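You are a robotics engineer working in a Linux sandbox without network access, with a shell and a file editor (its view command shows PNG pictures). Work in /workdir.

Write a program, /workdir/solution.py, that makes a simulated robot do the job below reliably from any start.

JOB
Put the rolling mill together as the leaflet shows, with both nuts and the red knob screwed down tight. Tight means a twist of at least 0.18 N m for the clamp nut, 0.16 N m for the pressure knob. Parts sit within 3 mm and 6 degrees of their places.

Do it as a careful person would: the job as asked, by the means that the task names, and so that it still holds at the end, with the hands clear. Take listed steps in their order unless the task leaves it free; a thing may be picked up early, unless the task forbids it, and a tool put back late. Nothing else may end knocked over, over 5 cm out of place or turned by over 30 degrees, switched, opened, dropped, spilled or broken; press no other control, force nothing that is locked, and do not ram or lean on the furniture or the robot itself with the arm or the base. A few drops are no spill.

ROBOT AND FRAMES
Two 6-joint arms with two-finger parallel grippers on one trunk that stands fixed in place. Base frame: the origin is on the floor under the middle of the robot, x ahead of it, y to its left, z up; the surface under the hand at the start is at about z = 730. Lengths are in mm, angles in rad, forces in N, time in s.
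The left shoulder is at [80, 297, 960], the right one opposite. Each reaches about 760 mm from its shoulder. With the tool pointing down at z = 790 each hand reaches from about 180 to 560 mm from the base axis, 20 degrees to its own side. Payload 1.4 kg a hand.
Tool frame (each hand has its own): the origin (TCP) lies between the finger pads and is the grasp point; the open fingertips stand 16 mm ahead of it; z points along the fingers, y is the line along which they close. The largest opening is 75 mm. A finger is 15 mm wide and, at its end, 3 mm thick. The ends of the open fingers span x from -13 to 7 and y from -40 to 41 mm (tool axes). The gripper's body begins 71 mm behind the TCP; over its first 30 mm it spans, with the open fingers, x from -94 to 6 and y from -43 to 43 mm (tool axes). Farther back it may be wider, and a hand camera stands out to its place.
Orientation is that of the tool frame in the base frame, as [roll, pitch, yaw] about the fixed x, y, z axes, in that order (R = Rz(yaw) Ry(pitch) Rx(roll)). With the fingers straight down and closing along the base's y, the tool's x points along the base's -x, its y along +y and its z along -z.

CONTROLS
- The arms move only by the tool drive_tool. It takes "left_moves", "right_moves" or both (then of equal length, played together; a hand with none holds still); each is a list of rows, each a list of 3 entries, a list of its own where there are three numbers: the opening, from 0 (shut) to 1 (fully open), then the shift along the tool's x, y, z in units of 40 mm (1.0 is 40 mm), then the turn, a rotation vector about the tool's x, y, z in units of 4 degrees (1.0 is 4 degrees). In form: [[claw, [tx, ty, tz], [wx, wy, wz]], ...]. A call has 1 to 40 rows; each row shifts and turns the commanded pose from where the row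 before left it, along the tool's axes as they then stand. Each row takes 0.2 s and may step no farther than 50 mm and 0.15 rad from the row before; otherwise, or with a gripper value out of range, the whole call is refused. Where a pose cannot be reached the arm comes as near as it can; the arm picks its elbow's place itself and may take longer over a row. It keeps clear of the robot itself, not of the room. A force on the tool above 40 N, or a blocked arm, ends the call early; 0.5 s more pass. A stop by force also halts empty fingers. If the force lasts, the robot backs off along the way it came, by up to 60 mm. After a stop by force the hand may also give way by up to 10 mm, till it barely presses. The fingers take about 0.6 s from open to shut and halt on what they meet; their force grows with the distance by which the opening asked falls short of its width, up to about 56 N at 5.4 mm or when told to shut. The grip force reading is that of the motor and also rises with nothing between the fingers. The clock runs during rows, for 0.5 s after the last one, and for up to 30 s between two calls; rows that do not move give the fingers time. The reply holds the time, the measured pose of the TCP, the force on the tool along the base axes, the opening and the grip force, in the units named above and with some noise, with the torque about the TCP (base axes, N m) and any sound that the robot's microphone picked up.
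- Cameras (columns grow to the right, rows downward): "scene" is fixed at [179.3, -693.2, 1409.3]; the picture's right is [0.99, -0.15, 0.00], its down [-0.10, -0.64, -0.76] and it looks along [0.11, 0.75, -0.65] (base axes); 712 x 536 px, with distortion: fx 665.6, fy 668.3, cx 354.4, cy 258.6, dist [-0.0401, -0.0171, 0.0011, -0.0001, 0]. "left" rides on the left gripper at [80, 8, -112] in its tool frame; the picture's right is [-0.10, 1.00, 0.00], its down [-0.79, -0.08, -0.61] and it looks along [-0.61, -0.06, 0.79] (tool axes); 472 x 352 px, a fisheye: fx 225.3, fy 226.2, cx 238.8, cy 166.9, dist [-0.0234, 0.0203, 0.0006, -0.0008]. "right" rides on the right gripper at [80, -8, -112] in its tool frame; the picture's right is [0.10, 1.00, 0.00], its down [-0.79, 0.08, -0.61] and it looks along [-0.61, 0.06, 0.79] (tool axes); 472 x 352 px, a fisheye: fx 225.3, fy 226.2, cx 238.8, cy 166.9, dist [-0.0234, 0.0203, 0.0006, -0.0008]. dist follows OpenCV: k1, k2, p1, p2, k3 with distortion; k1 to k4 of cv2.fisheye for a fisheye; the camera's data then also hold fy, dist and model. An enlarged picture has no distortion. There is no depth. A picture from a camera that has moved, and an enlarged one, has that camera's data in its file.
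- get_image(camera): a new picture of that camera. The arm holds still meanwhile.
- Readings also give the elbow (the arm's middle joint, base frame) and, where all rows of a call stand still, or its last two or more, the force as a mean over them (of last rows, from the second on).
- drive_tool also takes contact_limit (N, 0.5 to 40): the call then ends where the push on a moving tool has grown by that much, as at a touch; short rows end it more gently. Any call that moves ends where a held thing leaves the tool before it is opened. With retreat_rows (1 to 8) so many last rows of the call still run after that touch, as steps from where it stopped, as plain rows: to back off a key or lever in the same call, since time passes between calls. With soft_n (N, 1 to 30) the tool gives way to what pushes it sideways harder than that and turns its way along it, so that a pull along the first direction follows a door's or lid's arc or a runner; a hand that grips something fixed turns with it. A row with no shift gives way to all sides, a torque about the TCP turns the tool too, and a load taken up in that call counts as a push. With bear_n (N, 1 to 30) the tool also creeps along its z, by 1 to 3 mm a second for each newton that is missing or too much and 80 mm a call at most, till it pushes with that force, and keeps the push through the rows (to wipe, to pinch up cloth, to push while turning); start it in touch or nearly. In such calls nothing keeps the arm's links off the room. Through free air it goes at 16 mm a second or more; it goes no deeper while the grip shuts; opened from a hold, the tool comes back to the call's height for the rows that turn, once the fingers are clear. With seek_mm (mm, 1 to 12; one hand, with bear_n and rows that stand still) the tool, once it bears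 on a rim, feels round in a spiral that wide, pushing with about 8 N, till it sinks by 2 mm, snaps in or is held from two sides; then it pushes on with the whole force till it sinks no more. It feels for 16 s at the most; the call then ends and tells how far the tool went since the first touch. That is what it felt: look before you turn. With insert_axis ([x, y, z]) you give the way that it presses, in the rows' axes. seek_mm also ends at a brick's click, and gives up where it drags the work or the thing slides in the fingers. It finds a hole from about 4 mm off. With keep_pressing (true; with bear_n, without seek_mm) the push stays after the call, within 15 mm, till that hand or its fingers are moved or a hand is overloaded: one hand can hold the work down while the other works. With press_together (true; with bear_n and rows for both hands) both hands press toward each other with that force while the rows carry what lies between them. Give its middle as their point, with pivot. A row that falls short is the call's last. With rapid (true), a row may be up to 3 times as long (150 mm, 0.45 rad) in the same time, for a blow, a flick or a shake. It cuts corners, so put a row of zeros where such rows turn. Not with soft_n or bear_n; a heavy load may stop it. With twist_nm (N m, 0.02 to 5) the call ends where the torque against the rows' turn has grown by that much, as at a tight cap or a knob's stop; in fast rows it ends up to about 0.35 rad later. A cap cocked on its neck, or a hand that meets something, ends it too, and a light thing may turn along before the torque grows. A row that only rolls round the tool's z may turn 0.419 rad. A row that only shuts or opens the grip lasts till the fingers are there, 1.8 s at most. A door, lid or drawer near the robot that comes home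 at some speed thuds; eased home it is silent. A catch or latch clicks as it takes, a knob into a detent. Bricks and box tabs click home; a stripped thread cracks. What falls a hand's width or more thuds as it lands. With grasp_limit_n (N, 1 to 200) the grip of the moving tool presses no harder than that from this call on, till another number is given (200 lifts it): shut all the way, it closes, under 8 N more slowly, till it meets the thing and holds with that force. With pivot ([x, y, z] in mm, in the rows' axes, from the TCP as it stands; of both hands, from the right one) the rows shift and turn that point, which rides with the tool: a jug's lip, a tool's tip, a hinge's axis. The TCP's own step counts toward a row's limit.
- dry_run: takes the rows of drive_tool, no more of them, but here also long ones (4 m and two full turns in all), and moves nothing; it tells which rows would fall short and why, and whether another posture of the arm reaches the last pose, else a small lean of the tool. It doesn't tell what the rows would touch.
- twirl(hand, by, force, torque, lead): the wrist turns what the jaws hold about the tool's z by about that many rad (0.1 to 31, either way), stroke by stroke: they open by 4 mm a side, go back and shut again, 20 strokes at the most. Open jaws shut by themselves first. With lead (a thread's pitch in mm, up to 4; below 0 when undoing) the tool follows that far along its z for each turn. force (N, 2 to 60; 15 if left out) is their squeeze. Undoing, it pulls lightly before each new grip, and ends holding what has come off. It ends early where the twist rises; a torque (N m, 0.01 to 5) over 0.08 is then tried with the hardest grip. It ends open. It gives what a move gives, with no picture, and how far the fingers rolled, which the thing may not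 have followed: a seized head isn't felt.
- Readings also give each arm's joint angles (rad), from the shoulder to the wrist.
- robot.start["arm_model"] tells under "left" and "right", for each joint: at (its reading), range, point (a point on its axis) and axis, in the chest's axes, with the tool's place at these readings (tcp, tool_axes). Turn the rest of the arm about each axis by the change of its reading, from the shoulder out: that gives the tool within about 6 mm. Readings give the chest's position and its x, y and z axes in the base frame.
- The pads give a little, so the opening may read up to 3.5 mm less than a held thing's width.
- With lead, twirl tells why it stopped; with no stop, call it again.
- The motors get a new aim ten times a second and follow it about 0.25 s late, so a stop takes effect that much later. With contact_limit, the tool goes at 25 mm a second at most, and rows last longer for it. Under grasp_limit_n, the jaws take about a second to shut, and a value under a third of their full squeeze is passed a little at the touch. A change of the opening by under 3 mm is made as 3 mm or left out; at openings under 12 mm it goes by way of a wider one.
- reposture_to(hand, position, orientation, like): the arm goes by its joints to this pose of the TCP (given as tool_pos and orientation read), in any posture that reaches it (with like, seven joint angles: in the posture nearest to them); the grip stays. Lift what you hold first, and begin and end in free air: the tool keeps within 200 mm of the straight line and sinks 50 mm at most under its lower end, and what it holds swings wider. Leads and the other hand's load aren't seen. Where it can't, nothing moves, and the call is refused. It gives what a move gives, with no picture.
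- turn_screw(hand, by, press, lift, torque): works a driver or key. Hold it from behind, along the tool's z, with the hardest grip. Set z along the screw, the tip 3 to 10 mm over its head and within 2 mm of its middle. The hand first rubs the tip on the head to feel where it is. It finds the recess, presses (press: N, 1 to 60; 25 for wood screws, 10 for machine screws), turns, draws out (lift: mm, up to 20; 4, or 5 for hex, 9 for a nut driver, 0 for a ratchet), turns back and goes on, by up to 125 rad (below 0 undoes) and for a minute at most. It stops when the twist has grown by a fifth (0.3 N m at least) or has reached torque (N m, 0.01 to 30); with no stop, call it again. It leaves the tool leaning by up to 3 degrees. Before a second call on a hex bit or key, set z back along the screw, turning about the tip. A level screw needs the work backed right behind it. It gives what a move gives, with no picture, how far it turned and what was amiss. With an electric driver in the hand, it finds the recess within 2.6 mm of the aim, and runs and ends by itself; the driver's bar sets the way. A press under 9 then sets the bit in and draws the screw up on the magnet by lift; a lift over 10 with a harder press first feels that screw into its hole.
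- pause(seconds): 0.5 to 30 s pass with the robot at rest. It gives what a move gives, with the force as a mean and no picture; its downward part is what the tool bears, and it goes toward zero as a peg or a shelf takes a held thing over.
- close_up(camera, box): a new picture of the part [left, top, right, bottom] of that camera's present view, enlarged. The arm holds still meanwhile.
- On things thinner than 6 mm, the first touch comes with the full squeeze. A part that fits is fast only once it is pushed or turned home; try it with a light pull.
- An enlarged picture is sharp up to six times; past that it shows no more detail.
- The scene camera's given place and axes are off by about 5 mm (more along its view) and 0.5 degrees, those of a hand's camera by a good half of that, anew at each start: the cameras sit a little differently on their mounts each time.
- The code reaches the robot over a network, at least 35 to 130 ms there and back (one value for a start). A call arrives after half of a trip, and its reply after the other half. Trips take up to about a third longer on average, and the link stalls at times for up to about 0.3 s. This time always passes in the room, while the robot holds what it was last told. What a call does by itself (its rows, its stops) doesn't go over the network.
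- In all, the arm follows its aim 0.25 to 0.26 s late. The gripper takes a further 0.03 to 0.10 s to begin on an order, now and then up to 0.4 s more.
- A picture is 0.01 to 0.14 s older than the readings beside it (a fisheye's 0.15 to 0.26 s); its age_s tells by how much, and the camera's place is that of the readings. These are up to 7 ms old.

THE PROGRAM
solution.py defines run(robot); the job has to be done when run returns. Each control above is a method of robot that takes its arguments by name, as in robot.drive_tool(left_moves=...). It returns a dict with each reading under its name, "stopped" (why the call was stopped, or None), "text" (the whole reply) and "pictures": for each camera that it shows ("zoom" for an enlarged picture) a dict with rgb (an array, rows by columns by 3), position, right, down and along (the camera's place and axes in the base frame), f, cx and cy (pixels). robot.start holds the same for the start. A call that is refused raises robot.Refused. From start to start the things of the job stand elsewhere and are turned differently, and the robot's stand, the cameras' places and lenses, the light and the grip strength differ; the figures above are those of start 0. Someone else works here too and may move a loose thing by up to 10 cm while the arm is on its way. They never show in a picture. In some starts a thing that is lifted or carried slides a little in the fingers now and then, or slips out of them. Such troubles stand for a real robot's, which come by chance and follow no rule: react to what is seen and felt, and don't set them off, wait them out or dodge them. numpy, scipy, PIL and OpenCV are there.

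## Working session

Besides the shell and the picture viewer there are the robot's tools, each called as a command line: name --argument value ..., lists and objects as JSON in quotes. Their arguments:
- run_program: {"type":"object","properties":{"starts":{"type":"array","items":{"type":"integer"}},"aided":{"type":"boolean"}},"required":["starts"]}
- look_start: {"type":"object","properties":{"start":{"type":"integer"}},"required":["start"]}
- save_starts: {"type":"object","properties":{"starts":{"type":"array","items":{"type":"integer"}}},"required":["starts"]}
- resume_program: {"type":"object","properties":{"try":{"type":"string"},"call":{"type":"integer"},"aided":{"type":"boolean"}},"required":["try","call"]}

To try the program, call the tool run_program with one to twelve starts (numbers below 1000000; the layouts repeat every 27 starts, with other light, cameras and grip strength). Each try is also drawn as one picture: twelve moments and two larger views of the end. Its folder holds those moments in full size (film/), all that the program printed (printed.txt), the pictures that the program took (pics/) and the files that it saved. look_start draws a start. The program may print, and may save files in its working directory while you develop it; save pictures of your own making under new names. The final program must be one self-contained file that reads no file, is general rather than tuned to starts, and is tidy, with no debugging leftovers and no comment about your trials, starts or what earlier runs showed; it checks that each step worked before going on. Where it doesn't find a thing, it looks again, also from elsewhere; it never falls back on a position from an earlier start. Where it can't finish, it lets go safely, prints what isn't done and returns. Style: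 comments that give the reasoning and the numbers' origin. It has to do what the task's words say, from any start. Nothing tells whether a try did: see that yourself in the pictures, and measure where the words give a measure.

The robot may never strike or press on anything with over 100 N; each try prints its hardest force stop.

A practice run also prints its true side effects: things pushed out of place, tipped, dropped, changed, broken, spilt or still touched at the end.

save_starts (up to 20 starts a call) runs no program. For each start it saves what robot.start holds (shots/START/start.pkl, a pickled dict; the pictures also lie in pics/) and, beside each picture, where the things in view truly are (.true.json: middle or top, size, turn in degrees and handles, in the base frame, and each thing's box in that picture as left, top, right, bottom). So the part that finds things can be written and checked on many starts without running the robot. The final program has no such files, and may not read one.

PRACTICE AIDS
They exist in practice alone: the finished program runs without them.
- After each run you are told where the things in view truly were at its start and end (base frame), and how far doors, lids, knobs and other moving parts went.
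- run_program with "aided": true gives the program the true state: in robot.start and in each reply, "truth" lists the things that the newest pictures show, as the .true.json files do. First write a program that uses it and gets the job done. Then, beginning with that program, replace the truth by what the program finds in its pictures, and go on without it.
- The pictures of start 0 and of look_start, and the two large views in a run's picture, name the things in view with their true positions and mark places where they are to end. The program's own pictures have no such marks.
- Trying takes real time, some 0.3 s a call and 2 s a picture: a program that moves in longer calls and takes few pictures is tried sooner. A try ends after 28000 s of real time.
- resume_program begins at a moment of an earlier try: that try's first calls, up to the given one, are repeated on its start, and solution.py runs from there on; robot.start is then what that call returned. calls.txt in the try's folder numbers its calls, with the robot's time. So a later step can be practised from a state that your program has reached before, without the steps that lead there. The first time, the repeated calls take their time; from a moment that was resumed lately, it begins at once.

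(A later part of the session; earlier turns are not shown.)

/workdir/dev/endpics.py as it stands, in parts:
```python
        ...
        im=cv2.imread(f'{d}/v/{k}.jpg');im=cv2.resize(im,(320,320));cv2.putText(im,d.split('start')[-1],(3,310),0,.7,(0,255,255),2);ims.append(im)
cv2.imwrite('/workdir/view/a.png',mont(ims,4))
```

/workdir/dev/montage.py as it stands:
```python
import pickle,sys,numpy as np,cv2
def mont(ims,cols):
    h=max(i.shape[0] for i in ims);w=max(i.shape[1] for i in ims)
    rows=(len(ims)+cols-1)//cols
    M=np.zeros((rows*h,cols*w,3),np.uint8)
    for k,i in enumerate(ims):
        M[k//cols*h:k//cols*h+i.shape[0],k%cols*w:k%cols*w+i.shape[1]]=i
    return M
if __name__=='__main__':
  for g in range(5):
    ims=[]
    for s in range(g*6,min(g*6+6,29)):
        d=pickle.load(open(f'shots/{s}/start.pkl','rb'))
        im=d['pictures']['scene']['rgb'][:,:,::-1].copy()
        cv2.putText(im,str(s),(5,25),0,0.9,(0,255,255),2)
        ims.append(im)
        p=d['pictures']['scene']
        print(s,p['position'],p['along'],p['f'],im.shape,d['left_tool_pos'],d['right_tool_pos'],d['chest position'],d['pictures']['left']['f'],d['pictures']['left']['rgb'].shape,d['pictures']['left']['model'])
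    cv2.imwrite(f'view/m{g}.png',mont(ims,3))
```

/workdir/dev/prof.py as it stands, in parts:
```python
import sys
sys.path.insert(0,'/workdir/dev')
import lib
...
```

run_program --starts '[108,110,121,127,128,129,131,133]'

```text
start 108: the program ran to its end; ended at 2618 s after 1102 calls; force stops 0; side effects: none; picture: runs/034_start108/film.png
truly, at the start (base frame, mm): short bearing block middle [379.0, 435.0, 739.0], turned 74.0 degrees; short bearing block middle [263.0, 124.0, 748.0], turned -77.0 degrees; tall bearing block middle [517.0, 433.0, 742.0], turned 61.0 degrees; tall bearing block middle [503.0, 149.0, 756.0], turned -61.0 degrees; plain roller middle [293.0, 307.0, 756.0], turned -90.0 degrees; dimpled roller middle [361.0, 296.0, 756.0], turned -90.0 degrees; pressure yoke middle [289.0, -163.0, 752.0], turned -90.0 degrees; bridge plate middle [366.0, -163.0, 752.0], turned -90.0 degrees; steel gear middle [415.0, -299.0, 747.0], turned 123.0 degrees; steel gear middle [230.0, -78.0, 747.0], turned -145.0 degrees; gear guard middle [519.0, -227.0, 789.0], turned -78.0 degrees; hand wheel middle [559.0, 310.0, 749.0], turned -180.0 degrees; feed rest middle [432.0, 245.0, 770.0], turned 175.0 degrees; clamp nut middle [550.0, 40.0, 746.0], turned 138.0 degrees; clamp nut middle [281.0, -262.0, 746.0], turned 87.0 degrees; pressure knob middle [402.0, -72.0, 752.0], turned -77.0 degrees
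truly, at the end (base frame, mm): short bearing block middle [402.0, 39.0, 788.0], turned 89.0 degrees; short bearing block middle [402.0, 127.0, 788.0], turned 90.0 degrees; tall bearing block middle [402.0, 127.0, 815.0], turned -90.0 degrees; tall bearing block middle [401.0, 39.0, 815.0], turned -90.0 degrees; plain roller middle [402.0, 84.0, 791.0], turned -90.0 degrees; dimpled roller middle [402.0, 73.0, 825.0], turned -90.0 degrees; pressure yoke middle [402.0, 83.0, 845.0], turned -90.0 degrees; bridge plate middle [402.0, 83.0, 866.0], turned -90.0 degrees; steel gear middle [402.0, 19.0, 825.0], turned 90.0 degrees; steel gear middle [402.0, 19.0, 790.0], turned 90.0 degrees; gear guard middle [402.0, 12.0, 801.0], turned -90.0 degrees; hand wheel middle [402.0, 151.0, 790.0], turned -90.0 degrees; feed rest middle [353.0, 83.0, 782.0], turned -90.0 degrees; clamp nut middle [423.0, 39.0, 878.0], turned 111.0 degrees; clamp nut middle [381.0, 127.0, 878.0], turned 169.0 degrees; pressure knob middle [402.0, 83.0, 885.0], turned -127.0 degrees
The mill is together, and its nuts and knob are tight.

start 110: the program ran to its end; ended at 2499 s after 1071 calls; force stops 0; side effects: none; picture: runs/034_start110/film.png
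truly, at the start (base frame, mm): short bearing block middle [386.0, 402.0, 739.0], turned 90.0 degrees; short bearing block middle [488.0, 10.0, 748.0], turned 95.0 degrees; tall bearing block middle [594.0, 312.0, 747.0], turned 155.0 degrees; tall bearing block middle [231.0, 324.0, 747.0], turned 172.0 degrees; plain roller middle [293.0, 257.0, 756.0], turned -90.0 degrees; dimpled roller middle [361.0, 246.0, 756.0], turned -90.0 degrees; pressure yoke middle [261.0, -66.0, 752.0], turned -110.0 degrees; bridge plate middle [366.0, -213.0, 752.0], turned -90.0 degrees; steel gear middle [450.0, -265.0, 756.0], turned 111.0 degrees; steel gear middle [508.0, -132.0, 756.0], turned -169.0 degrees; gear guard middle [509.0, -56.0, 789.0], turned -66.0 degrees; hand wheel middle [607.0, 160.0, 740.0], turned -118.0 degrees; feed rest middle [459.0, 448.0, 761.0], turned 129.0 degrees; clamp nut middle [516.0, 77.0, 746.0], turned -113.0 degrees; clamp nut middle [602.0, -97.0, 737.0], turned 91.0 degrees; pressure knob middle [553.0, -403.0, 743.0], turned -18.0 degrees
truly, at the end (base frame, mm): short bearing block middle [402.0, -10.0, 788.0], turned 90.0 degrees; tall bearing block middle [402.0, -10.0, 815.0], turned 90.0 degrees; tall bearing block middle [402.0, 78.0, 815.0], turned 90.0 degrees; plain roller middle [402.0, 34.0, 791.0], turned -90.0 degrees; dimpled roller middle [402.0, 22.0, 825.0], turned -90.0 degrees; pressure yoke middle [402.0, 34.0, 845.0], turned -90.0 degrees; bridge plate middle [401.0, 34.0, 866.0], turned -90.0 degrees; steel gear middle [402.0, -31.0, 825.0], turned -90.0 degrees; gear guard middle [401.0, -38.0, 801.0], turned -90.0 degrees; hand wheel middle [402.0, 102.0, 790.0], turned 90.0 degrees; feed rest middle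 [353.0, 34.0, 782.0], turned 90.0 degrees; clamp nut middle [423.0, -10.0, 878.0], turned 0.0 degrees; clamp nut middle [380.0, 78.0, 878.0], turned -118.0 degrees; pressure knob middle [401.0, 34.0, 885.0], turned 95.0 degrees
The mill is together, and its nuts and knob are tight.

start 121: the program ran to its end; ended at 2397 s after 974 calls; force stops 0; side effects: none; picture: runs/034_start121/film.png
truly, at the start (base frame, mm): short bearing block middle [360.0, 424.0, 748.0], turned -116.0 degrees; short bearing block middle [378.0, 251.0, 748.0], turned -67.0 degrees; tall bearing block middle [455.0, 424.0, 756.0], turned 27.0 degrees; tall bearing block middle [331.0, 512.0, 747.0], turned 147.0 degrees; plain roller middle [282.0, 251.0, 756.0], turned 89.0 degrees; dimpled roller middle [574.0, 54.0, 747.0], turned 95.0 degrees; pressure yoke middle [361.0, -267.0, 743.0], turned 7.0 degrees; bridge plate middle [366.0, -113.0, 752.0], turned -90.0 degrees; steel gear middle [514.0, 229.0, 756.0], turned 49.0 degrees; steel gear middle [506.0, -2.0, 756.0], turned -156.0 degrees; gear guard middle [533.0, -256.0, 780.0], turned 10.0 degrees; hand wheel middle [561.0, 413.0, 748.0], turned 180.0 degrees; feed rest middle [421.0, 503.0, 761.0], turned 91.0 degrees; clamp nut middle [604.0, -74.0, 737.0], turned 48.0 degrees; clamp nut middle [314.0, -200.0, 746.0], turned -143.0 degrees; pressure knob middle [281.0, -45.0, 752.0], turned -41.0 degrees
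truly, at the end (base frame, mm): short bearing block middle [402.0, 89.0, 788.0], turned -90.0 degrees; short bearing block middle [402.0, 178.0, 788.0], turned -90.0 degrees; tall bearing block middle [402.0, 177.0, 815.0], turned 90.0 degrees; tall bearing block middle [402.0, 89.0, 815.0], turned 90.0 degrees; plain roller middle [402.0, 133.0, 791.0], turned 90.0 degrees; dimpled roller middle [402.0, 123.0, 825.0], turned -90.0 degrees; pressure yoke middle [402.0, 133.0, 845.0], turned 90.0 degrees; bridge plate middle [402.0, 133.0, 866.0], turned -91.0 degrees; steel gear middle [402.0, 69.0, 790.0], turned -90.0 degrees; gear guard middle [402.0, 62.0, 801.0], turned -91.0 degrees; hand wheel middle [402.0, 201.0, 790.0], turned -90.0 degrees; feed rest middle [353.0, 134.0, 782.0], turned 90.0 degrees; clamp nut middle [381.0, 178.0, 878.0], turned 65.0 degrees; clamp nut middle [423.0, 89.0, 878.0], turned 63.0 degrees; pressure knob middle [402.0, 133.0, 885.0], turned -159.0 degrees
The mill is together, and its nuts and knob are tight.

start 127: the program ran to its end; ended at 5116 s after 2270 calls; force stops 0; side effects: none; picture: runs/034_start127/film.png
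truly, at the start (base frame, mm): short bearing block middle [395.0, 498.0, 739.0], turned -57.0 degrees; short bearing block middle [468.0, 266.0, 748.0], turned -173.0 degrees; tall bearing block middle [416.0, 302.0, 756.0], turned -144.0 degrees; tall bearing block middle [215.0, 283.0, 742.0], turned -165.0 degrees; plain roller middle [293.0, 357.0, 756.0], turned -90.0 degrees; dimpled roller middle [249.0, 118.0, 756.0], turned 93.0 degrees; pressure yoke middle [353.0, -12.0, 752.0], turned 174.0 degrees; bridge plate middle [366.0, -113.0, 752.0], turned -90.0 degrees; steel gear middle [580.0, 10.0, 747.0], turned -89.0 degrees; steel gear middle [299.0, 95.0, 756.0], turned 175.0 degrees; gear guard middle [509.0, -115.0, 789.0], turned -172.0 degrees; hand wheel middle [539.0, 432.0, 749.0], turned -2.0 degrees; feed rest middle [527.0, 241.0, 770.0], turned 127.0 degrees; clamp nut middle [315.0, -263.0, 737.0], turned -71.0 degrees; clamp nut middle [626.0, -91.0, 737.0], turned 175.0 degrees; pressure knob middle [572.0, -200.0, 746.0], turned 134.0 degrees
truly, at the end (base frame, mm): short bearing block middle [404.0, 98.0, 788.0], turned -89.0 degrees; short bearing block middle [403.0, 186.0, 788.0], turned 91.0 degrees; tall bearing block middle [404.0, 98.0, 815.0], turned -89.0 degrees; tall bearing block middle [402.0, 187.0, 815.0], turned 91.0 degrees; plain roller middle [403.0, 142.0, 791.0], turned 91.0 degrees; dimpled roller middle [403.0, 131.0, 825.0], turned -89.0 degrees; pressure yoke middle [403.0, 143.0, 845.0], turned 91.0 degrees; bridge plate middle [403.0, 142.0, 866.0], turned -89.0 degrees; steel gear middle [404.0, 78.0, 825.0], turned -89.0 degrees; steel gear middle [405.0, 78.0, 790.0], turned -89.0 degrees; gear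 guard middle [404.0, 71.0, 801.0], turned -89.0 degrees; hand wheel middle [402.0, 212.0, 790.0], turned -89.0 degrees; feed rest middle [354.0, 142.0, 782.0], turned -89.0 degrees; clamp nut middle [425.0, 99.0, 878.0], turned 100.0 degrees; clamp nut middle [381.0, 186.0, 878.0], turned -148.0 degrees; pressure knob middle [474.0, 150.0, 770.0], turned -6.0 degrees
the left arm was stopped: stopped in row 8 (left hand): the held thing left the tool; the commanded pose is now the measured one
the gear guard does not go in
the gear guard does not go in
the pressure knob does not sit in its place
no pressure knob was found
no pressure knob was found
no pressure knob was found
no pressure knob was found
no pressure knob was found
no pressure knob was found
no pressure knob was found
no pressure knob was found
no pressure knob was found
no pressure knob was found
no pressure knob was found
FAILED 15
The mill is together, and its nuts and knob are tight.

start 128: the program ran to its end; ended at 2707 s after 1129 calls; force stops 0; side effects: none; picture: runs/034_start128/film.png
truly, at the start (base frame, mm): short bearing block middle [429.0, 394.0, 748.0], turned -156.0 degrees; short bearing block middle [589.0, 293.0, 739.0], turned 33.0 degrees; tall bearing block middle [227.0, 96.0, 747.0], turned 87.0 degrees; tall bearing block middle [554.0, 158.0, 756.0], turned -87.0 degrees; plain roller middle [260.0, 394.0, 756.0], turned -112.0 degrees; dimpled roller middle [330.0, 211.0, 756.0], turned 17.0 degrees; pressure yoke middle [276.0, -51.0, 748.0], turned 180.0 degrees; bridge plate middle [366.0, -163.0, 752.0], turned -90.0 degrees; steel gear middle [528.0, 103.0, 756.0], turned -80.0 degrees; steel gear middle [598.0, -170.0, 747.0],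 turned 16.0 degrees; gear guard middle [502.0, -10.0, 789.0], turned -10.0 degrees; hand wheel middle [407.0, 276.0, 749.0], turned -25.0 degrees; feed rest middle [522.0, 384.0, 770.0], turned -36.0 degrees; clamp nut middle [600.0, -53.0, 737.0], turned -50.0 degrees; clamp nut middle [552.0, 63.0, 746.0], turned -112.0 degrees; pressure knob middle [580.0, -322.0, 743.0], turned 32.0 degrees
truly, at the end (base frame, mm): short bearing block middle [402.0, 38.0, 788.0], turned -90.0 degrees; short bearing block middle [402.0, 126.0, 788.0], turned 90.0 degrees; tall bearing block middle [402.0, 126.0, 815.0], turned 90.0 degrees; tall bearing block middle [402.0, 38.0, 815.0], turned -90.0 degrees; plain roller middle [402.0, 81.0, 791.0], turned 90.0 degrees; dimpled roller middle [402.0, 71.0, 825.0], turned -90.0 degrees; pressure yoke middle [402.0, 82.0, 845.0], turned 90.0 degrees; bridge plate middle [401.0, 82.0, 866.0], turned -90.0 degrees; steel gear middle [402.0, 16.0, 790.0], turned 90.0 degrees; steel gear middle [402.0, 18.0, 825.0], turned 90.0 degrees; gear guard middle [401.0, 11.0, 801.0], turned -91.0 degrees; hand wheel middle [402.0, 150.0, 790.0], turned -90.0 degrees; feed rest middle [353.0, 83.0, 782.0], turned -90.0 degrees; clamp nut middle [381.0, 126.0, 878.0], turned -16.0 degrees; clamp nut middle [423.0, 38.0, 878.0], turned -136.0 degrees; pressure knob middle [401.0, 82.0, 885.0], turned 112.0 degrees
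the hand did not get round the pressure yoke
The mill is together, and its nuts and knob are tight.

start 129: the program ran to its end; ended at 3492 s after 1451 calls; force stops 0; side effects: none; picture: runs/034_start129/film.png
truly, at the start (base frame, mm): short bearing block middle [435.0, 378.0, 748.0], turned 98.0 degrees; short bearing block middle [392.0, -77.0, 748.0], turned -2.0 degrees; tall bearing block middle [526.0, 121.0, 756.0], turned -121.0 degrees; tall bearing block middle [466.0, 293.0, 756.0], turned -9.0 degrees; plain roller middle [552.0, 465.0, 747.0], turned -11.0 degrees; dimpled roller middle [316.0, 216.0, 756.0], turned 21.0 degrees; pressure yoke middle [289.0, -163.0, 752.0], turned -90.0 degrees; bridge plate middle [366.0, -163.0, 752.0], turned -90.0 degrees; steel gear middle [230.0, -124.0, 747.0], turned 1.0 degrees; steel gear middle [577.0, -51.0, 747.0], turned -63.0 degrees; gear guard middle [444.0, -38.0, 789.0], turned -84.0 degrees; hand wheel middle [269.0, 385.0, 749.0], turned 6.0 degrees; feed rest middle [255.0, 103.0, 770.0], turned -88.0 degrees; clamp nut middle [615.0, -278.0, 737.0], turned 50.0 degrees; clamp nut middle [287.0, -295.0, 737.0], turned 68.0 degrees; pressure knob middle [496.0, -142.0, 752.0], turned 46.0 degrees
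truly, at the end (base frame, mm): short bearing block middle [403.0, 45.0, 788.0], turned 90.0 degrees; short bearing block middle [403.0, 133.0, 788.0], turned 90.0 degrees; tall bearing block middle [403.0, 45.0, 815.0], turned -90.0 degrees; tall bearing block middle [403.0, 133.0, 815.0], turned -90.0 degrees; plain roller middle [403.0, 89.0, 791.0], turned -90.0 degrees; dimpled roller middle [403.0, 78.0, 825.0], turned -89.0 degrees; pressure yoke middle [403.0, 89.0, 845.0], turned -90.0 degrees; bridge plate middle [403.0, 89.0, 866.0], turned -90.0 degrees; steel gear middle [404.0, 25.0, 825.0], turned -89.0 degrees; steel gear middle [403.0, 24.0, 790.0], turned -90.0 degrees; gear guard middle [402.0, 18.0, 801.0], turned -90.0 degrees; hand wheel middle [403.0, 157.0, 790.0], turned -91.0 degrees; feed rest middle [353.0, 89.0, 782.0], turned 91.0 degrees; clamp nut middle [381.0, 133.0, 878.0], turned 53.0 degrees; clamp nut middle [424.0, 45.0, 878.0], turned -111.0 degrees; pressure knob middle [403.0, 89.0, 885.0], turned -175.0 degrees
the right arm was stopped: stopped in row 8 (right hand): the held thing left the tool; the commanded pose is now the measured one
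the steel gear does not go in
the steel gear does not go in
the pressure knob does not sit in its place
The mill is together, and its nuts and knob are tight.

start 131: the program ran to its end; ended at 3343 s after 1429 calls; force stops 0; side effects: none; picture: runs/034_start131/film.png
truly, at the start (base frame, mm): short bearing block middle [486.0, 351.0, 748.0], turned -27.0 degrees; short bearing block middle [543.0, 129.0, 748.0], turned 60.0 degrees; tall bearing block middle [476.0, 136.0, 756.0], turned -66.0 degrees; tall bearing block middle [333.0, 137.0, 756.0], turned 166.0 degrees; plain roller middle [343.0, 257.0, 756.0], turned -90.0 degrees; dimpled roller middle [474.0, 243.0, 756.0], turned -9.0 degrees; pressure yoke middle [326.0, -306.0, 748.0], turned 170.0 degrees; bridge plate middle [416.0, -213.0, 752.0], turned -90.0 degrees; steel gear middle [627.0, -193.0, 747.0], turned 170.0 degrees; steel gear middle [318.0, -29.0, 756.0], turned 129.0 degrees; gear guard middle [544.0, -45.0, 789.0], turned 171.0 degrees; hand wheel middle [675.0, 349.0, 740.0], turned 73.0 degrees; feed rest middle [633.0, 6.0, 761.0], turned -84.0 degrees; clamp nut middle [283.0, -102.0, 742.0], turned -90.0 degrees; clamp nut middle [428.0, -382.0, 737.0], turned 51.0 degrees; pressure knob middle [351.0, -210.0, 752.0], turned -76.0 degrees
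truly, at the end (base frame, mm): short bearing block middle [451.0, -9.0, 788.0], turned -91.0 degrees; short bearing block middle [452.0, 79.0, 788.0], turned 90.0 degrees; tall bearing block middle [452.0, 79.0, 815.0], turned -90.0 degrees; tall bearing block middle [451.0, -9.0, 815.0], turned -90.0 degrees; plain roller middle [452.0, 35.0, 791.0], turned -90.0 degrees; dimpled roller middle [451.0, 23.0, 825.0], turned -90.0 degrees; pressure yoke middle [452.0, 35.0, 845.0], turned -90.0 degrees; bridge plate middle [452.0, 35.0, 866.0], turned -90.0 degrees; steel gear middle [451.0, -32.0, 825.0], turned 90.0 degrees; gear guard middle [452.0, -37.0, 801.0], turned -90.0 degrees; hand wheel middle [452.0, 103.0, 790.0], turned -90.0 degrees; feed rest middle [403.0, 35.0, 782.0], turned -90.0 degrees; clamp nut middle [473.0, -9.0, 878.0], turned 123.0 degrees; clamp nut middle [430.0, 79.0, 878.0], turned 36.0 degrees; pressure knob middle [452.0, 35.0, 885.0], turned -163.0 degrees
the steel gear does not sit in its place
the steel gear does not sit in its place
the steel gear does not sit in its place
the steel gear does not sit in its place
the left arm cannot follow a straight line there
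the feed rest is not where it was
the hand did not get round the feed rest
the hand did not get round the feed rest
the feed rest is not where it was
the left arm cannot follow a straight line there
the left arm cannot follow a straight line there
the feed rest is not where it was
the hand did not get round the clamp nut
the hand did not get round the clamp nut
the hand did not get round the clamp nut
the hand did not get round the clamp nut
The mill is together, and its nuts and knob are tight.

start 133: the program ran to its end; ended at 4272 s after 1643 calls; force stops 0; side effects: none; picture: runs/034_start133/film.png
truly, at the start (base frame, mm): short bearing block middle [324.0, 495.0, 739.0], turned -172.0 degrees; short bearing block middle [183.0, 257.0, 745.0], turned 71.0 degrees; tall bearing block middle [311.0, 229.0, 756.0], turned -110.0 degrees; tall bearing block middle [387.0, 563.0, 747.0], turned -37.0 degrees; plain roller middle [399.0, 375.0, 756.0], turned 81.0 degrees; dimpled roller middle [311.0, 346.0, 756.0], turned -90.0 degrees; pressure yoke middle [469.0, 1.0, 752.0], turned -8.0 degrees; bridge plate middle [316.0, -113.0, 752.0], turned -90.0 degrees; steel gear middle [407.0, -211.0, 756.0], turned 3.0 degrees; steel gear middle [451.0, 107.0, 756.0], turned -20.0 degrees; gear guard middle [231.0, -199.0, 789.0], turned 91.0 degrees; hand wheel middle [511.0, 325.0, 748.0], turned -180.0 degrees; feed rest middle [491.0, 499.0, 761.0], turned 160.0 degrees; clamp nut middle [439.0, -260.0, 737.0], turned -177.0 degrees; clamp nut middle [480.0, 207.0, 746.0], turned -166.0 degrees; pressure knob middle [479.0, -205.0, 752.0], turned -22.0 degrees
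truly, at the end (base frame, mm): short bearing block middle [352.0, 89.0, 788.0], turned 90.0 degrees; short bearing block middle [352.0, 177.0, 788.0], turned -90.0 degrees; tall bearing block middle [352.0, 177.0, 815.0], turned -90.0 degrees; tall bearing block middle [352.0, 89.0, 815.0], turned -90.0 degrees; plain roller middle [353.0, 133.0, 791.0], turned -90.0 degrees; dimpled roller middle [352.0, 122.0, 825.0], turned -90.0 degrees; pressure yoke middle [352.0, 134.0, 845.0], turned -90.0 degrees; bridge plate middle [352.0, 133.0, 866.0], turned -90.0 degrees; steel gear middle [352.0, 69.0, 825.0], turned -90.0 degrees; steel gear middle [352.0, 69.0, 790.0], turned -90.0 degrees; gear guard middle [352.0, 62.0, 801.0], turned -90.0 degrees; hand wheel middle [353.0, 202.0, 790.0], turned -90.0 degrees; feed rest middle [303.0, 134.0, 782.0], turned 90.0 degrees; clamp nut middle [373.0, 89.0, 878.0], turned 55.0 degrees; clamp nut middle [331.0, 177.0, 878.0], turned -132.0 degrees; pressure knob middle [352.0, 133.0, 885.0], turned 63.0 degrees
the short bearing block is not where it was
the short bearing block is not where it was
the short bearing block is not where it was
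the short bearing block is not where it was
the short bearing block is not where it was
the short bearing block is not where it was
the short bearing block is not where it was
the short bearing block is not where it was
the short bearing block is not where it was
the hand did not get round the gear guard
the left arm was stopped: stopped in row 5 (left hand): the held thing left the tool; the commanded pose is now the measured one
the left arm was stopped: stopped in row 5 (left hand): the held thing left the tool; the commanded pose is now the measured one
the left arm was stopped: stopped in row 8 (left hand): the held thing left the tool; the commanded pose is now the measured one
the right arm was stopped: stopped in row 6 (right hand): the held thing left the tool; the commanded pose is now the measured one
the right arm was stopped: stopped in row 14 (right hand): the held thing left the tool; the commanded pose is now the measured one
the pressure knob does not sit in its place
The mill is together, and its nuts and knob are tight.
```

```bash
cd /workdir; for s in 127 129 133; do echo == $s; awk '/ STEP 15 /{on=1} on{print} on&&/SETBACK the pressure knob does/{exit}' runs/034_start$s/log.txt | grep -v "SAG\|inspect\|near" | tail -28 | sed 's/\] \[.*/]/' | tr -s ' ' | cut -c1-140; done
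```

```text
== 127
c1296 width 34.80 36
c1299 fit #518 0.83 398.98 [ 0. 0.7 1.5 0.2 0. -1.5]
c1302 fit #519 0.81 399.03 [-0.2 0. -0.1 0. 0. -0. ]
c1303 bearing #520 0.99 13.53 [ 1.5 7.1 -0.1 -0.2 0.2 0.7]
c1306 fit #521 0.81 367.72 [ 0. -0. 0. -0.1 -0. -0. ]
c1307 bearing #522 0.93 110.74 [0.8 8.1 1.1 0.2 0.5 1.2]
c1307 lined up [-2.6 -7.6 -0.3 -0.3 -0.6 -1.3]
c1309 fit #523 0.82 358.73 [ 0. -0. 0. -0. -0. -0.]
c1310 bearing #524 0.93 111.16 [-1.4 0.8 -0.1 0. 0.2 0.1]
c1310 lined up [-0. -1.1 0.2 0.1 -0.3 -0.1]
c1311 advance 10.16 [ 0.2 1.3 1.8 0.1 -0.2 -0.1]
c1312 fit #525 0.87 285.12 [-0. 0. -0. -0.1 0.1 -0. ]
c1313 bearing #526 0.95 118.72 [-0.3 0.4 -0.4 0. -0.2 0.1]
c1313 end [ 0.9 1.1 2.2 -0.1 0.1 -0.1]
c1315 REPLY drive_tool None ['heard: thud']
c1317 bearing #527 0.89 201.50 [-1.4 0.6 0.9 0. 0.4 0.3]
c1318 fit #528 0.05 255.69 [ 2.6 -8.9 -6.4 -0.4 0.2 0. ]
c1318 measure 0.05 255.69 [ 0.3 -8.9 -7.3 -0.4 0.2 0. ] 2.50
c1320 bearing #529 0.64 527.66 [ 2.4 8.6 2.6 -0. -0.5 0.8]
c1321 fit #530 0.13 387.87 [-9.9 0.5 -7. -1.1 -1.3 0. ]
c1321 measure 0.13 387.87 [ -6.2 4.2 -13.1 -1.1 -1.3 0. ] -7.99
c1323 bearing #531 0.68 360.85 [ 4.1 7.4 1.1 -0.1 -0.5 0.9]
c1324 fit #532 0.09 419.72 [-0.4 -1.3 3.1 1.9 -0.3 0. ]
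c1324 measure 0.09 419.72 [-0.5 -0.3 2.1 1.9 -0.3 0. ] -1.44
c1327 bearing #533 0.69 348.88 [ 3.3 7.7 -1.1 0.4 -0.5 0.8]
c1328 fit #534 0.09 420.71 [-0.7 1.9 -0.1 1.9 1. 0. ]
c1328 measure 0.09 420.71 [-0.4 0.3 -1.8 1.9 1. 0. ] -2.40
c1328 SETBACK the pressure knob does not sit in its place
== 129
c1303 fit #518 0.83 372.29 [-0.1 0.4 -0.1 0.1 0.1 -0.4]
c1305 fit #519 0.79 372.10 [ 0. 0.3 0.1 0.1 -0.1 -0. ]
c1306 bearing #520 0.86 22.69 [ 1.7 3.9 -0.4 -0.7 -0.6 -0. ]
c1309 fit #521 0.82 268.25 [ 0. 0. 0. 0. -0.1 -0. ]
c1310 bearing #522 0.95 31.18 [ 0.3 1.2 -1.2 -2. 0.1 0.2]
c1310 lined up [ 0.9 -0.7 0.6 0.2 -0.2 -0.2]
c1312 fit #523 0.82 257.73 [ 0. 0. 0. 0. -0.1 -0. ]
c1313 bearing #524 0.97 30.51 [ 0.9 1.9 -1. -1.7 -0.4 0.3]
c1313 lined up [ 0.2 0.6 0.1 0.2 -0.2 -0.1]
c1314 advance 10.08 [ 1.1 -0.1 2.7 0.2 -0.5 -0. ]
c1315 advance 10.08 [ 1.8 0.7 2.7 0.6 -1.1 -0.1]
c1316 advance 10.08 [ 3.3 1.4 2.5 1. -1.8 0. ]
c1317 fit #525 0.82 127.27 [-0.1 -0.1 -0.1 0.1 0.3 0. ]
c1318 bearing #526 0.32 13.70 [ 1.5 -0.6 1.2 0. -0.8 -0.5]
c1318 end [ 4.3 1.7 2.9 1.2 -1.9 -0.1]
c1322 bearing #527 0.93 60.20 [ 2.1 -1.7 -1.9 -2.5 -0.7 1.1]
c1323 fit #528 0.38 253.44 [-4.4 -3.4 0.6 -1.5 -4. 0. ]
c1323 measure 0.38 253.44 [-4.7 -0.8 1.6 -1.5 -4. 0. ] -2.83
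c1325 bearing #529 0.69 526.55 [-0.3 8.2 0.4 0.6 -0. 0.8]
c1326 fit #530 0.29 430.52 [-0.1 -1.2 3. 1. -0.7 0. ]
c1326 measure 0.29 430.52 [ 0.3 -0.5 2. 1. -0.7 0. ] -1.33
c1328 bearing #531 0.65 474.28 [ 0.9 6.6 -0.8 0.4 0.1 1. ]
c1329 fit #532 0.38 402.13 [ 1.3 2.6 -2.8 -1.3 0.4 0. ]
c1329 measure 0.38 402.13 [ 0.2 2.6 -1.7 -1.3 0.4 0. ] 1.50
c1332 bearing #533 0.74 346.44 [ 1.2 3.6 -0.8 0.3 -0.4 0.1]
c1333 fit #534 0.35 380.50 [-5.7 1.7 0.8 -2.4 -4.8 0. ]
c1333 measure 0.35 380.50 [-5.8 1.5 0.5 -2.4 -4.8 0. ] -0.42
c1333 SETBACK the pressure knob does not sit in its place
== 133
c1444 lined up [-0.3 -0.7 -0.7 -0.5 0. -0.3]
c1445 advance 9.32 [ 0.4 0.9 4. 0.1 -0.7 -0.1]
c1446 advance 9.32 [ 0.8 1.5 3.1 0.6 -0.8 0. ]
c1447 advance 9.32 [-0.2 1.6 2.6 1.6 -0.3 0.3]
c1448 advance 9.32 [ 1.3 2. 2.2 2. -0.4 0.2]
c1449 fit #559 0.71 315.01 [-0.1 -0.1 0.1 -0.1 0.2 0. ]
c1450 bearing #560 0.84 97.59 [ 0.6 -1.1 -0.5 -0.6 -0. -0. ]
c1450 end [ 1.6 2.5 3.2 2.4 -0.2 0.2]
c1452 fit #561 0.70 314.96 [ 0. 0. -0.1 0.1 -0.2 -0. ]
c1453 bearing #562 0.74 129.81 [ 0.2 -0.2 0.3 0.1 -0. -0. ]
c1453 end [ 2. 3. 3.2 3.3 -0.6 0.4]
c1455 fit #563 0.68 316.57 [ 0. -0. 0.1 0.1 -0.1 -0. ]
c1456 bearing #564 0.75 128.71 [-0.7 -0.9 0.7 -0.4 0.1 0.1]
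c1456 end [ 3.3 4. 2.7 4.6 -1.1 0.4]
c1459 REPLY drive_tool None ['heard: thud']
c1460 bearing #565 0.68 363.48 [ 0.7 1.1 -1.2 0.6 0. -0.2]
c1461 fit #566 0.12 409.48 [ 2.5 10.3 6.7 -3. -0.9 0. ]
c1461 measure 0.12 409.48 [ 4.8 4.2 15.8 -3. -0.9 0. ] 11.23
c1463 bearing #567 0.70 345.16 [ 2.9 0.4 1.9 0.7 -0.2 0. ]
c1464 fit #568 0.15 434.25 [-1.9 3.5 9.4 2.7 -2.4 0. ]
c1464 measure 0.15 434.25 [-1.3 0.4 12.3 2.7 -2.4 0. ] 4.24
c1466 bearing #569 0.78 366.31 [ 0. -1.3 -0.7 -0.1 0.2 0.3]
c1467 fit #570 0.19 412.36 [ 4.9 -9.9 5.9 4.8 2.1 0. ]
c1467 measure 0.19 412.36 [ 3.4 -10.3 7.5 4.8 2.1 0. ] 2.19
c1470 bearing #571 0.73 303.89 [ 0.6 -0.1 -1.7 0.6 -0.1 -0.2]
c1471 fit #572 0.13 405.97 [ 3.6 -5.7 7.9 -1.9 -2.7 0. ]
c1471 measure 0.13 405.97 [ 2.7 -0.6 12.6 -1.9 -2.7 0. ] 7.02
c1471 SETBACK the pressure knob does not sit in its place
```

```bash
cd /workdir && cat > dev/vv.py <<'E'
"""vv.py SIZE COLS RUN:n,n RUN:n ..."""
import sys,cv2
sys.path.insert(0,'/workdir/dev')
from montage import mont
S=int(sys.argv[1]);ims=[]
for a in sys.argv[3:]:
    r,ns=a.split(':');r=r.replace('_','_start')
    for n in ns.split(','):
        im=cv2.resize(cv2.imread(f'/workdir/runs/{r}/v/{n}.jpg'),(S,S),interpolation=cv2.INTER_AREA);cv2.putText(im,r.split('start')[-1],(3,S-6),0,.6,(0,255,255),2);ims.append(im)
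cv2.imwrite('/workdir/view/a.png',mont(ims,int(sys.argv[2])))
E
python dev/vv.py 330 4 034_127:523,524,525,526 034_129:523,524,525,530 034_133:557,558,559,564; for d in runs/03[234]_start*; do echo "$(basename $d) $(awk '/ STEP 15 /{on=1} on&&/route/{r=$0; sub(/.*> /,"",r)} on&&/lined up/{l=$0; sub(/\] \[.*/,"]",l); sub(/c[0-9]+ lined up/,"",l);bl=b} on&&/bearing #/{b=$5} on&&/ end /{e=$0;sub(/c[0-9]+ end/,"",e); print r,"len",bl,"L" l,"E" e; exit}' $d/log.txt | tr -s ' ' | sed 's/w36+16 s0//')"; done
```

```text
032_start30 l tilt45 x[-0.7 -0.2 -0.7]  @[ -8. -2. 177.] len 227.21 L [ 0.4 0.9 -1.2 0.1 0.1 0.1] E [-0.1 0.7 -1.6 0. -0.8 0.3]
032_start31 l tilt30 x[-0.8 0.4 -0.5]  @[ -5. 3. 177.] len 244.65 L [-0.7 -0. -0.9 -0.3 -0.2 -0.2] E [-1.1 0.8 -1.2 -0.9 -0.7 -0. ]
032_start38 r tilt28 x[-0. 0.9 0.5]  @[ -0. -3. 181.] len 46.43 L [ 0.6 0.7 1.2 1.2 -0.3 0. ] E [-0.8 3. 2.1 0.6 -0.2 0.6]
032_start51 l tilt45 x[-0.6 0.4 -0.7]  @[ -6. 3. 179.] len 227.78 L [ 0.4 -0.5 -2.2 -0.7 -0.3 -0.5] E [ 2.1 0.2 0.7 0.7 0.1 -0.3]
032_start53 r tilt60 x[-0.5 -0.1 -0.9]  @[ -9. -2. 175.] len 187.80 L [-0.5 0.3 -2.3 -0.3 -0.3 0.5] E [ 0.6 0.8 0.7 -0.2 -2.7 0.3]
032_start68 l tilt60 x[-0.4 0.4 -0.9]  @[ -8. 8. 173.] len 191.82 L [-1.1 -0.3 -0.5 0.1 0.4 0.1] E [-0.3 -0.2 -2.8 0. -0.2 0.1]
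032_start69 l tilt45 x[-0.7 -0.2 -0.7]  @[ -8. -2. 177.] len 276.74 L [ 0.2 -0.3 -1.8 -0.1 0.2 0.6] E [ 0.1 0.6 0.6 0.4 0.4 -0.2]
032_start76 r tilt60 x[-0.5 -0.1 -0.9]  @[ -8. -2. 178.] len 196.11 L [-0.7 -1.3 -3. -0.7 0.8 0.2] E [-0.4 -0.1 -0.2 -0.1 0.1 0.1]
033_start104 
033_start86 l tilt45 x[-0.6 0.4 -0.7]  @[ -7. 4. 177.] len 423.90 L [-0.5 -0.3 -0.4 0.2 0.1 -0.3] E [-1.1 -0. 2.7 0.1 0.1 -0.2]
033_start87 l tilt60 x[-0.5 -0.1 -0.9]  @[ -9. -2. 175.] len 328.25 L [-0. -0.2 -1.7 -0. 0.3 -0. ] E [ 0.2 0.2 -0.3 -0. -0.4 0.7]
033_start89 r tilt90 x[ 0. -0. -1.]  @[-12. 0. 174.] len 115.52 L [ 0.4 0.9 0.3 0.4 -0.4 -0.2] E [-0.7 -0. 0.1 0. -0.8 0.1]
033_start90 r tilt75 x[-0.1 -0.3 -1. ]  @[ -2. -7. 174.] len 170.16 L [ 1.8 0.8 0.7 0.3 -0.5 -0.2] E [ 0.4 0.1 -0.2 -0.1 -0.1 -0.5]
033_start91 r tilt45 x[-0.5 -0.5 -0.7]  @[ -5. -5. 179.] len 356.20 L [ 0.2 -0.8 -3.8 0.1 0. 0. ] E [ 0. -0.3 -0.3 0.7 -0.1 0. ]
033_start97 r tilt45 x[-0.5 -0.5 -0.7]  @[ -8. -8. 175.] len 369.46 L [ 1.4 -0.2 0.9 0.3 -0.2 -0.2] E [-0. -0.1 -0.3 0.4 -0.6 0.2]
033_start98 l tilt45 x[-0.7 0. -0.7]  @[ -6. -0. 179.] len 411.00 L [-0.9 -0.3 -0.2 0.1 0.1 -0.4] E [ 0.4 0.4 -0.5 -0. -0.6 0.2]
034_start108 l tilt75 x[0.2 0.1 1. ]  @[ -8. -5. 180.] len 82.71 L [-0.8 0.7 -2.9 -0.3 0.8 0.1] E [ 0.9 0.2 -3.1 0.2 1. 0.1]
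034_start110 r tilt75 x[-0.1 -0.3 -1. ]  @[ -2. -7. 174.] len 128.28 L [ 2.1 -0.5 1.7 0.2 0. 0.1] E [-0.8 -0.2 2.5 0.7 -0.8 -0.4]
034_start121 l tilt75 x[0.2 0.1 1. ]  @[ -5. -3. 182.] len 57.90 L [ 0.7 -0.2 0. -0.4 0.2 -0.1] E [-0.7 -1.4 1.4 0.2 0.3 -0.1]
034_start127 r tilt90 x[ 0. -0. -1.]  @[ -6. 0. 174.] len 111.16 L [-0. -1.1 0.2 0.1 -0.3 -0.1] E [ 0.9 1.1 2.2 -0.1 0.1 -0.1]
034_start128 r tilt90 x[ 0. -0. -1.]  @[ -6. 0. 174.] len 119.66 L [-0.1 0.9 0.2 0.4 -0.1 0. ] E [-0.9 -0.1 1.6 -0.2 2.2 -0. ]
034_start129 r tilt90 x[ 0. 0. -1.]  @[ -0. -6. 174.] len 30.51 L [ 0.2 0.6 0.1 0.2 -0.2 -0.1] E [ 4.3 1.7 2.9 1.2 -1.9 -0.1]
034_start131 r tilt45 x[-0.5 -0.5 -0.7]  @[ -5. -5. 179.] len 392.11 L [-0.4 0.6 0.6 0.2 0.4 -0.2] E [ 0.7 -0.1 2.3 0. -0.2 0. ]
034_start133 r tilt60 x[-0.3 0.4 0.9]  @[ 5. -8. 182.] len 108.98 L [-0.3 -0.7 -0.7 -0.5 0. -0.3] E [ 1.6 2.5 3.2 2.4 -0.2 0.2]
```

View /workdir/view/a.png

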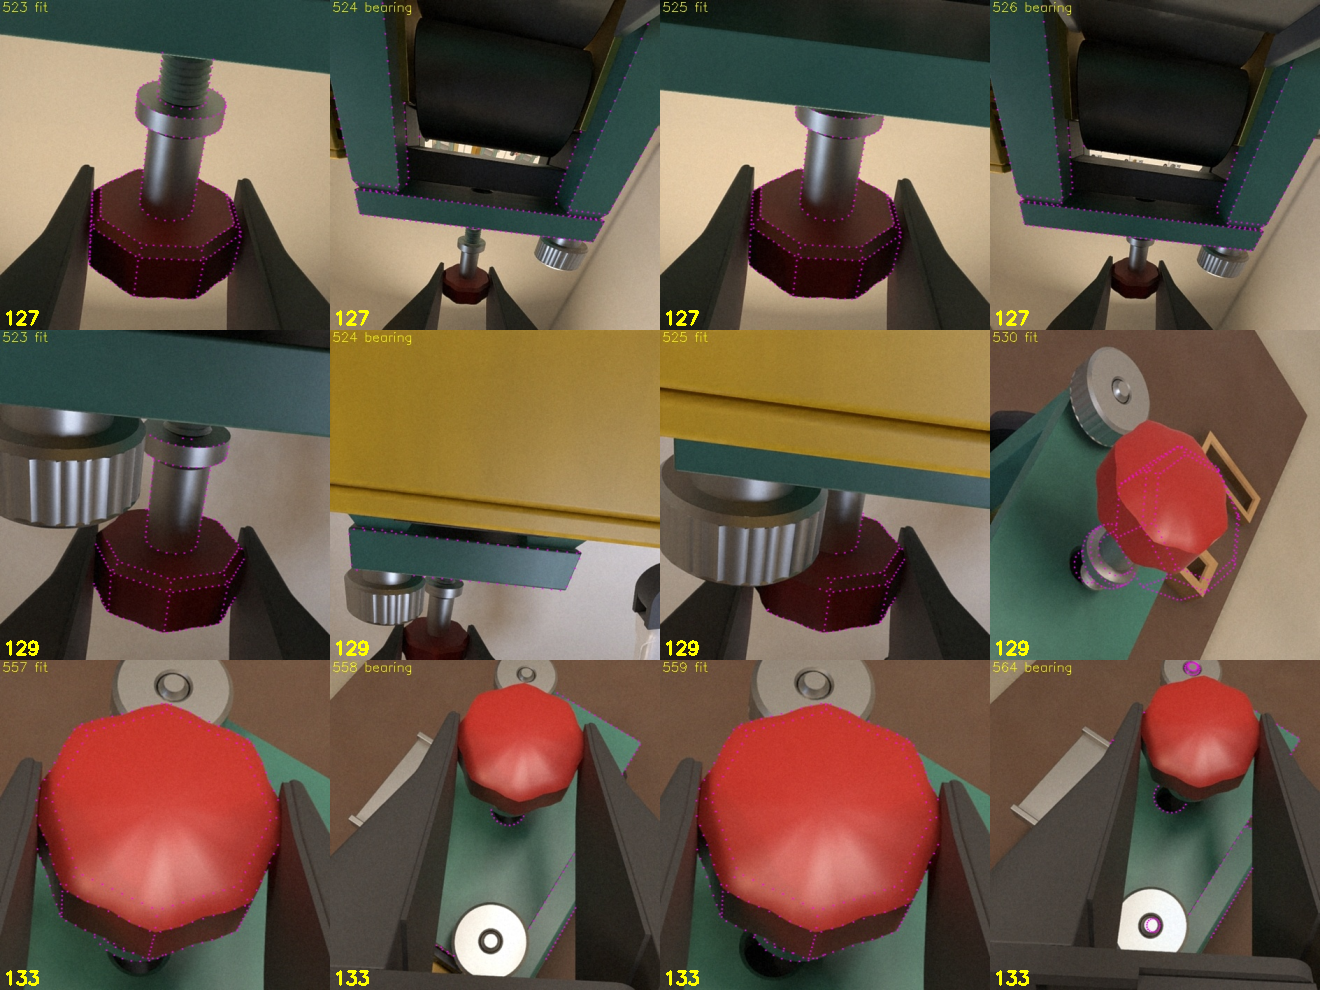

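```bash
cd /workdir && awk '/SETBACK the pressure knob does/{on=1} on{print}' runs/034_start127/log.txt | head -24 | tr -s ' ' | cut -c1-170; ls runs/034_start127/film | tail -4
```

```text
c1328 SETBACK the pressure knob does not sit in its place
c1332 inspect #535
c1332 inspect #536
c1332 found [ 0. -0. 156.] 48.77 [] 4915
c1336 inspect #537
c1336 inspect #538
c1336 found [ 0. -0. 156.] 140.77 [] 4920
c1373 survey 15 missing ['pressure knob'] 82 4962
c1378 inspect #539
c1378 inspect #540
c1378 found [68. 4. 10.] 60 [] 4972
c1415 survey 15 missing ['pressure knob'] 72 5018
c1420 inspect #541
c1420 inspect #542
c1420 found [56. 12. 10.] 60 [] 5028
c1420 SETBACK no pressure knob was found
c1457 survey 15 missing ['pressure knob'] 79 5073
c1462 inspect #543
c1462 inspect #544
c1462 found [56. 16. 10.] 60 [] 5083
c1499 survey 15 missing ['pressure knob'] 74 5132
c1504 inspect #545
c1504 inspect #546
c1504 found [56. 12. 10.] 60 [] 5142
08_3295s.png
09_3855s.png
10_4500s.png
11_5116s.png
```

```bash
cd /workdir && python dev/vv.py 300 4 034_127:537,538,539,540,541,542,543,544
```

```text
(no output)
```

View /workdir/view/a.png

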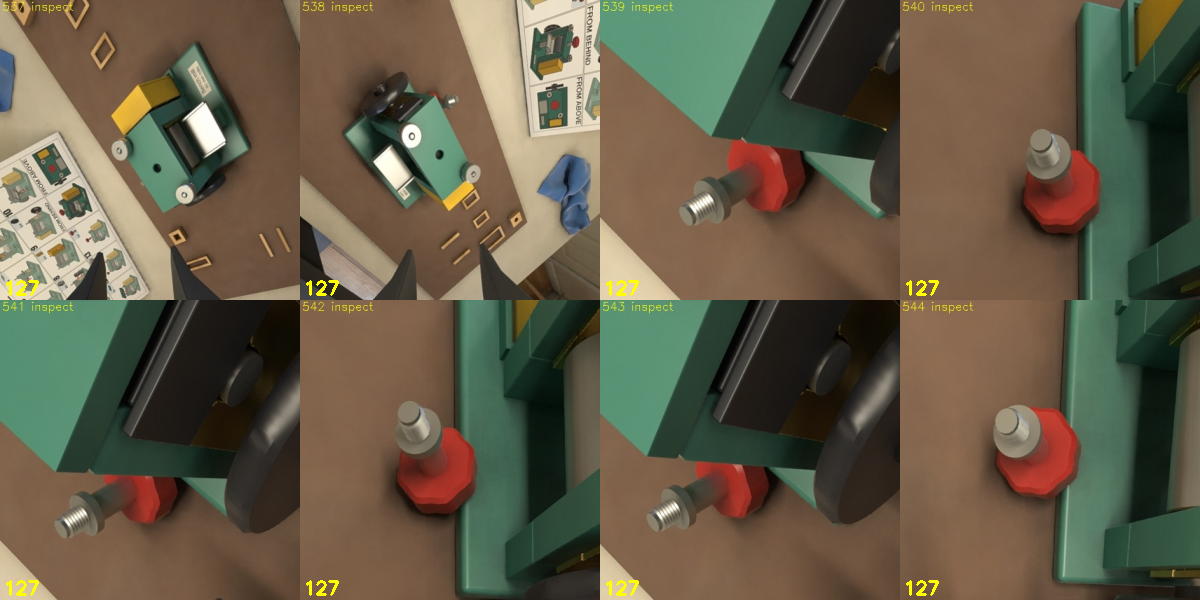

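```bash
cd /workdir; awk '/ STEP 9 /{on=1} / STEP 10 /{on=0} on' runs/034_start127/log.txt | grep -E "route|jam|SETBACK| end |measure" | tr -s ' ' | cut -c1-150 | tail -24; n=$(awk '/ STEP 9 /{on=1} on&&/ jam /{print NR; exit}' runs/034_start127/log.txt); sed -n "$((n-8)),$((n+3))p" runs/034_start127/log.txt | grep -v SAG | sed 's/\] \[.*/]/' | tr -s ' '
```

```text
c610 route gear guard r tilt45 x[-0.7 -0.1 -0.7] w52+22 s0 @[ 103. -249. 45.] > r tilt45 x[ 0. -0.7 -0.7] w52+16 s0 @[ 0. -78. 57.]
c648 jam [ 2.7 -1.8 7.4 0.8 0.6 -0.6]
c667 jam [-0. -0. 6.5 1.1 0.9 -0.1]
c686 jam [ 0.5 -1.4 8.9 0.5 1.5 -0.5]
c705 jam [ 2.2 -2.2 7.2 1.4 0.2 0. ]
c724 jam [ 3.6 -2.3 7.6 0.6 0.9 -0.5]
c737 jam [ 1.1 -1.5 7.2 0.8 -0. -0.3]
c738 SETBACK the gear guard does not go in
c742 route gear guard hand > r tilt49 x[ 0. -0.7 -0.8] w52+16 s0 @[ 0. -78. 55.]
c778 jam [-0. 1. 6.8 1.7 1. 0.1]
c797 jam [-0.6 0.6 6.7 1.1 0.9 0.2]
c816 jam [ 3.4 -0.6 7.7 0.7 0.6 -0.4]
c835 jam [ 1.8 -1.9 7.7 1.1 0.5 0. ]
c854 jam [ 2.7 -0.1 7.4 0.5 0.7 -0.2]
c864 jam [ 1.2 -1.4 7.4 0.7 0. -0.4]
c865 SETBACK the gear guard does not go in
c869 route gear guard hand > r tilt49 x[ 0. -0.7 -0.8] w52+22 s0 @[-120. -6. 43.]
c879 route gear guard l tilt0 x[ 0.1 1. -0. ] w52+22 s0 @[-117. -1. 55.] > l tilt0 x[-0. 1. -0.] w52+16 s0 @[ 0. -76. 67.]
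c923 end [-0.4 0.3 -1.4 -0. -0.1 0. ]
c929 measure 0.92 286.27 [-0.6 0.3 -0.5 -0.1 0.2 0.1] 0.47
c641 fit #259 0.89 257.23 [ 0.2 -0.4 0.3 -1. -0.2 -0.3]
c642 bearing #260 0.63 708.93 [ 0.1 0.1 0.1 -0.1 -0. 0. ]
c642 lined up [ 0.8 -2.6 -2.1 -1.2 -0.2 -0.6]
c643 advance 15.04 [ 0.6 -2. 7.6 -0. 0.1 -0.4]
c645 advance 15.04 [ 1.1 -1.5 8.1 0. 0.3 -0.6]
c647 advance 15.04 [ 2. -1.3 7.9 0.3 0.5 -0.6]
c648 advance 15.04 [ 2.6 -1.7 7.4 0.8 0.6 -0.6]
c648 jam [ 2.7 -1.8 7.4 0.8 0.6 -0.6]
c651 fit #261 0.90 256.93 [-0.1 0.4 -0.2 0.3 0.2 0.5]
c652 bearing #262 0.65 721.12 [1.3 0.1 2.1 0.7 0.3 0.9]
```

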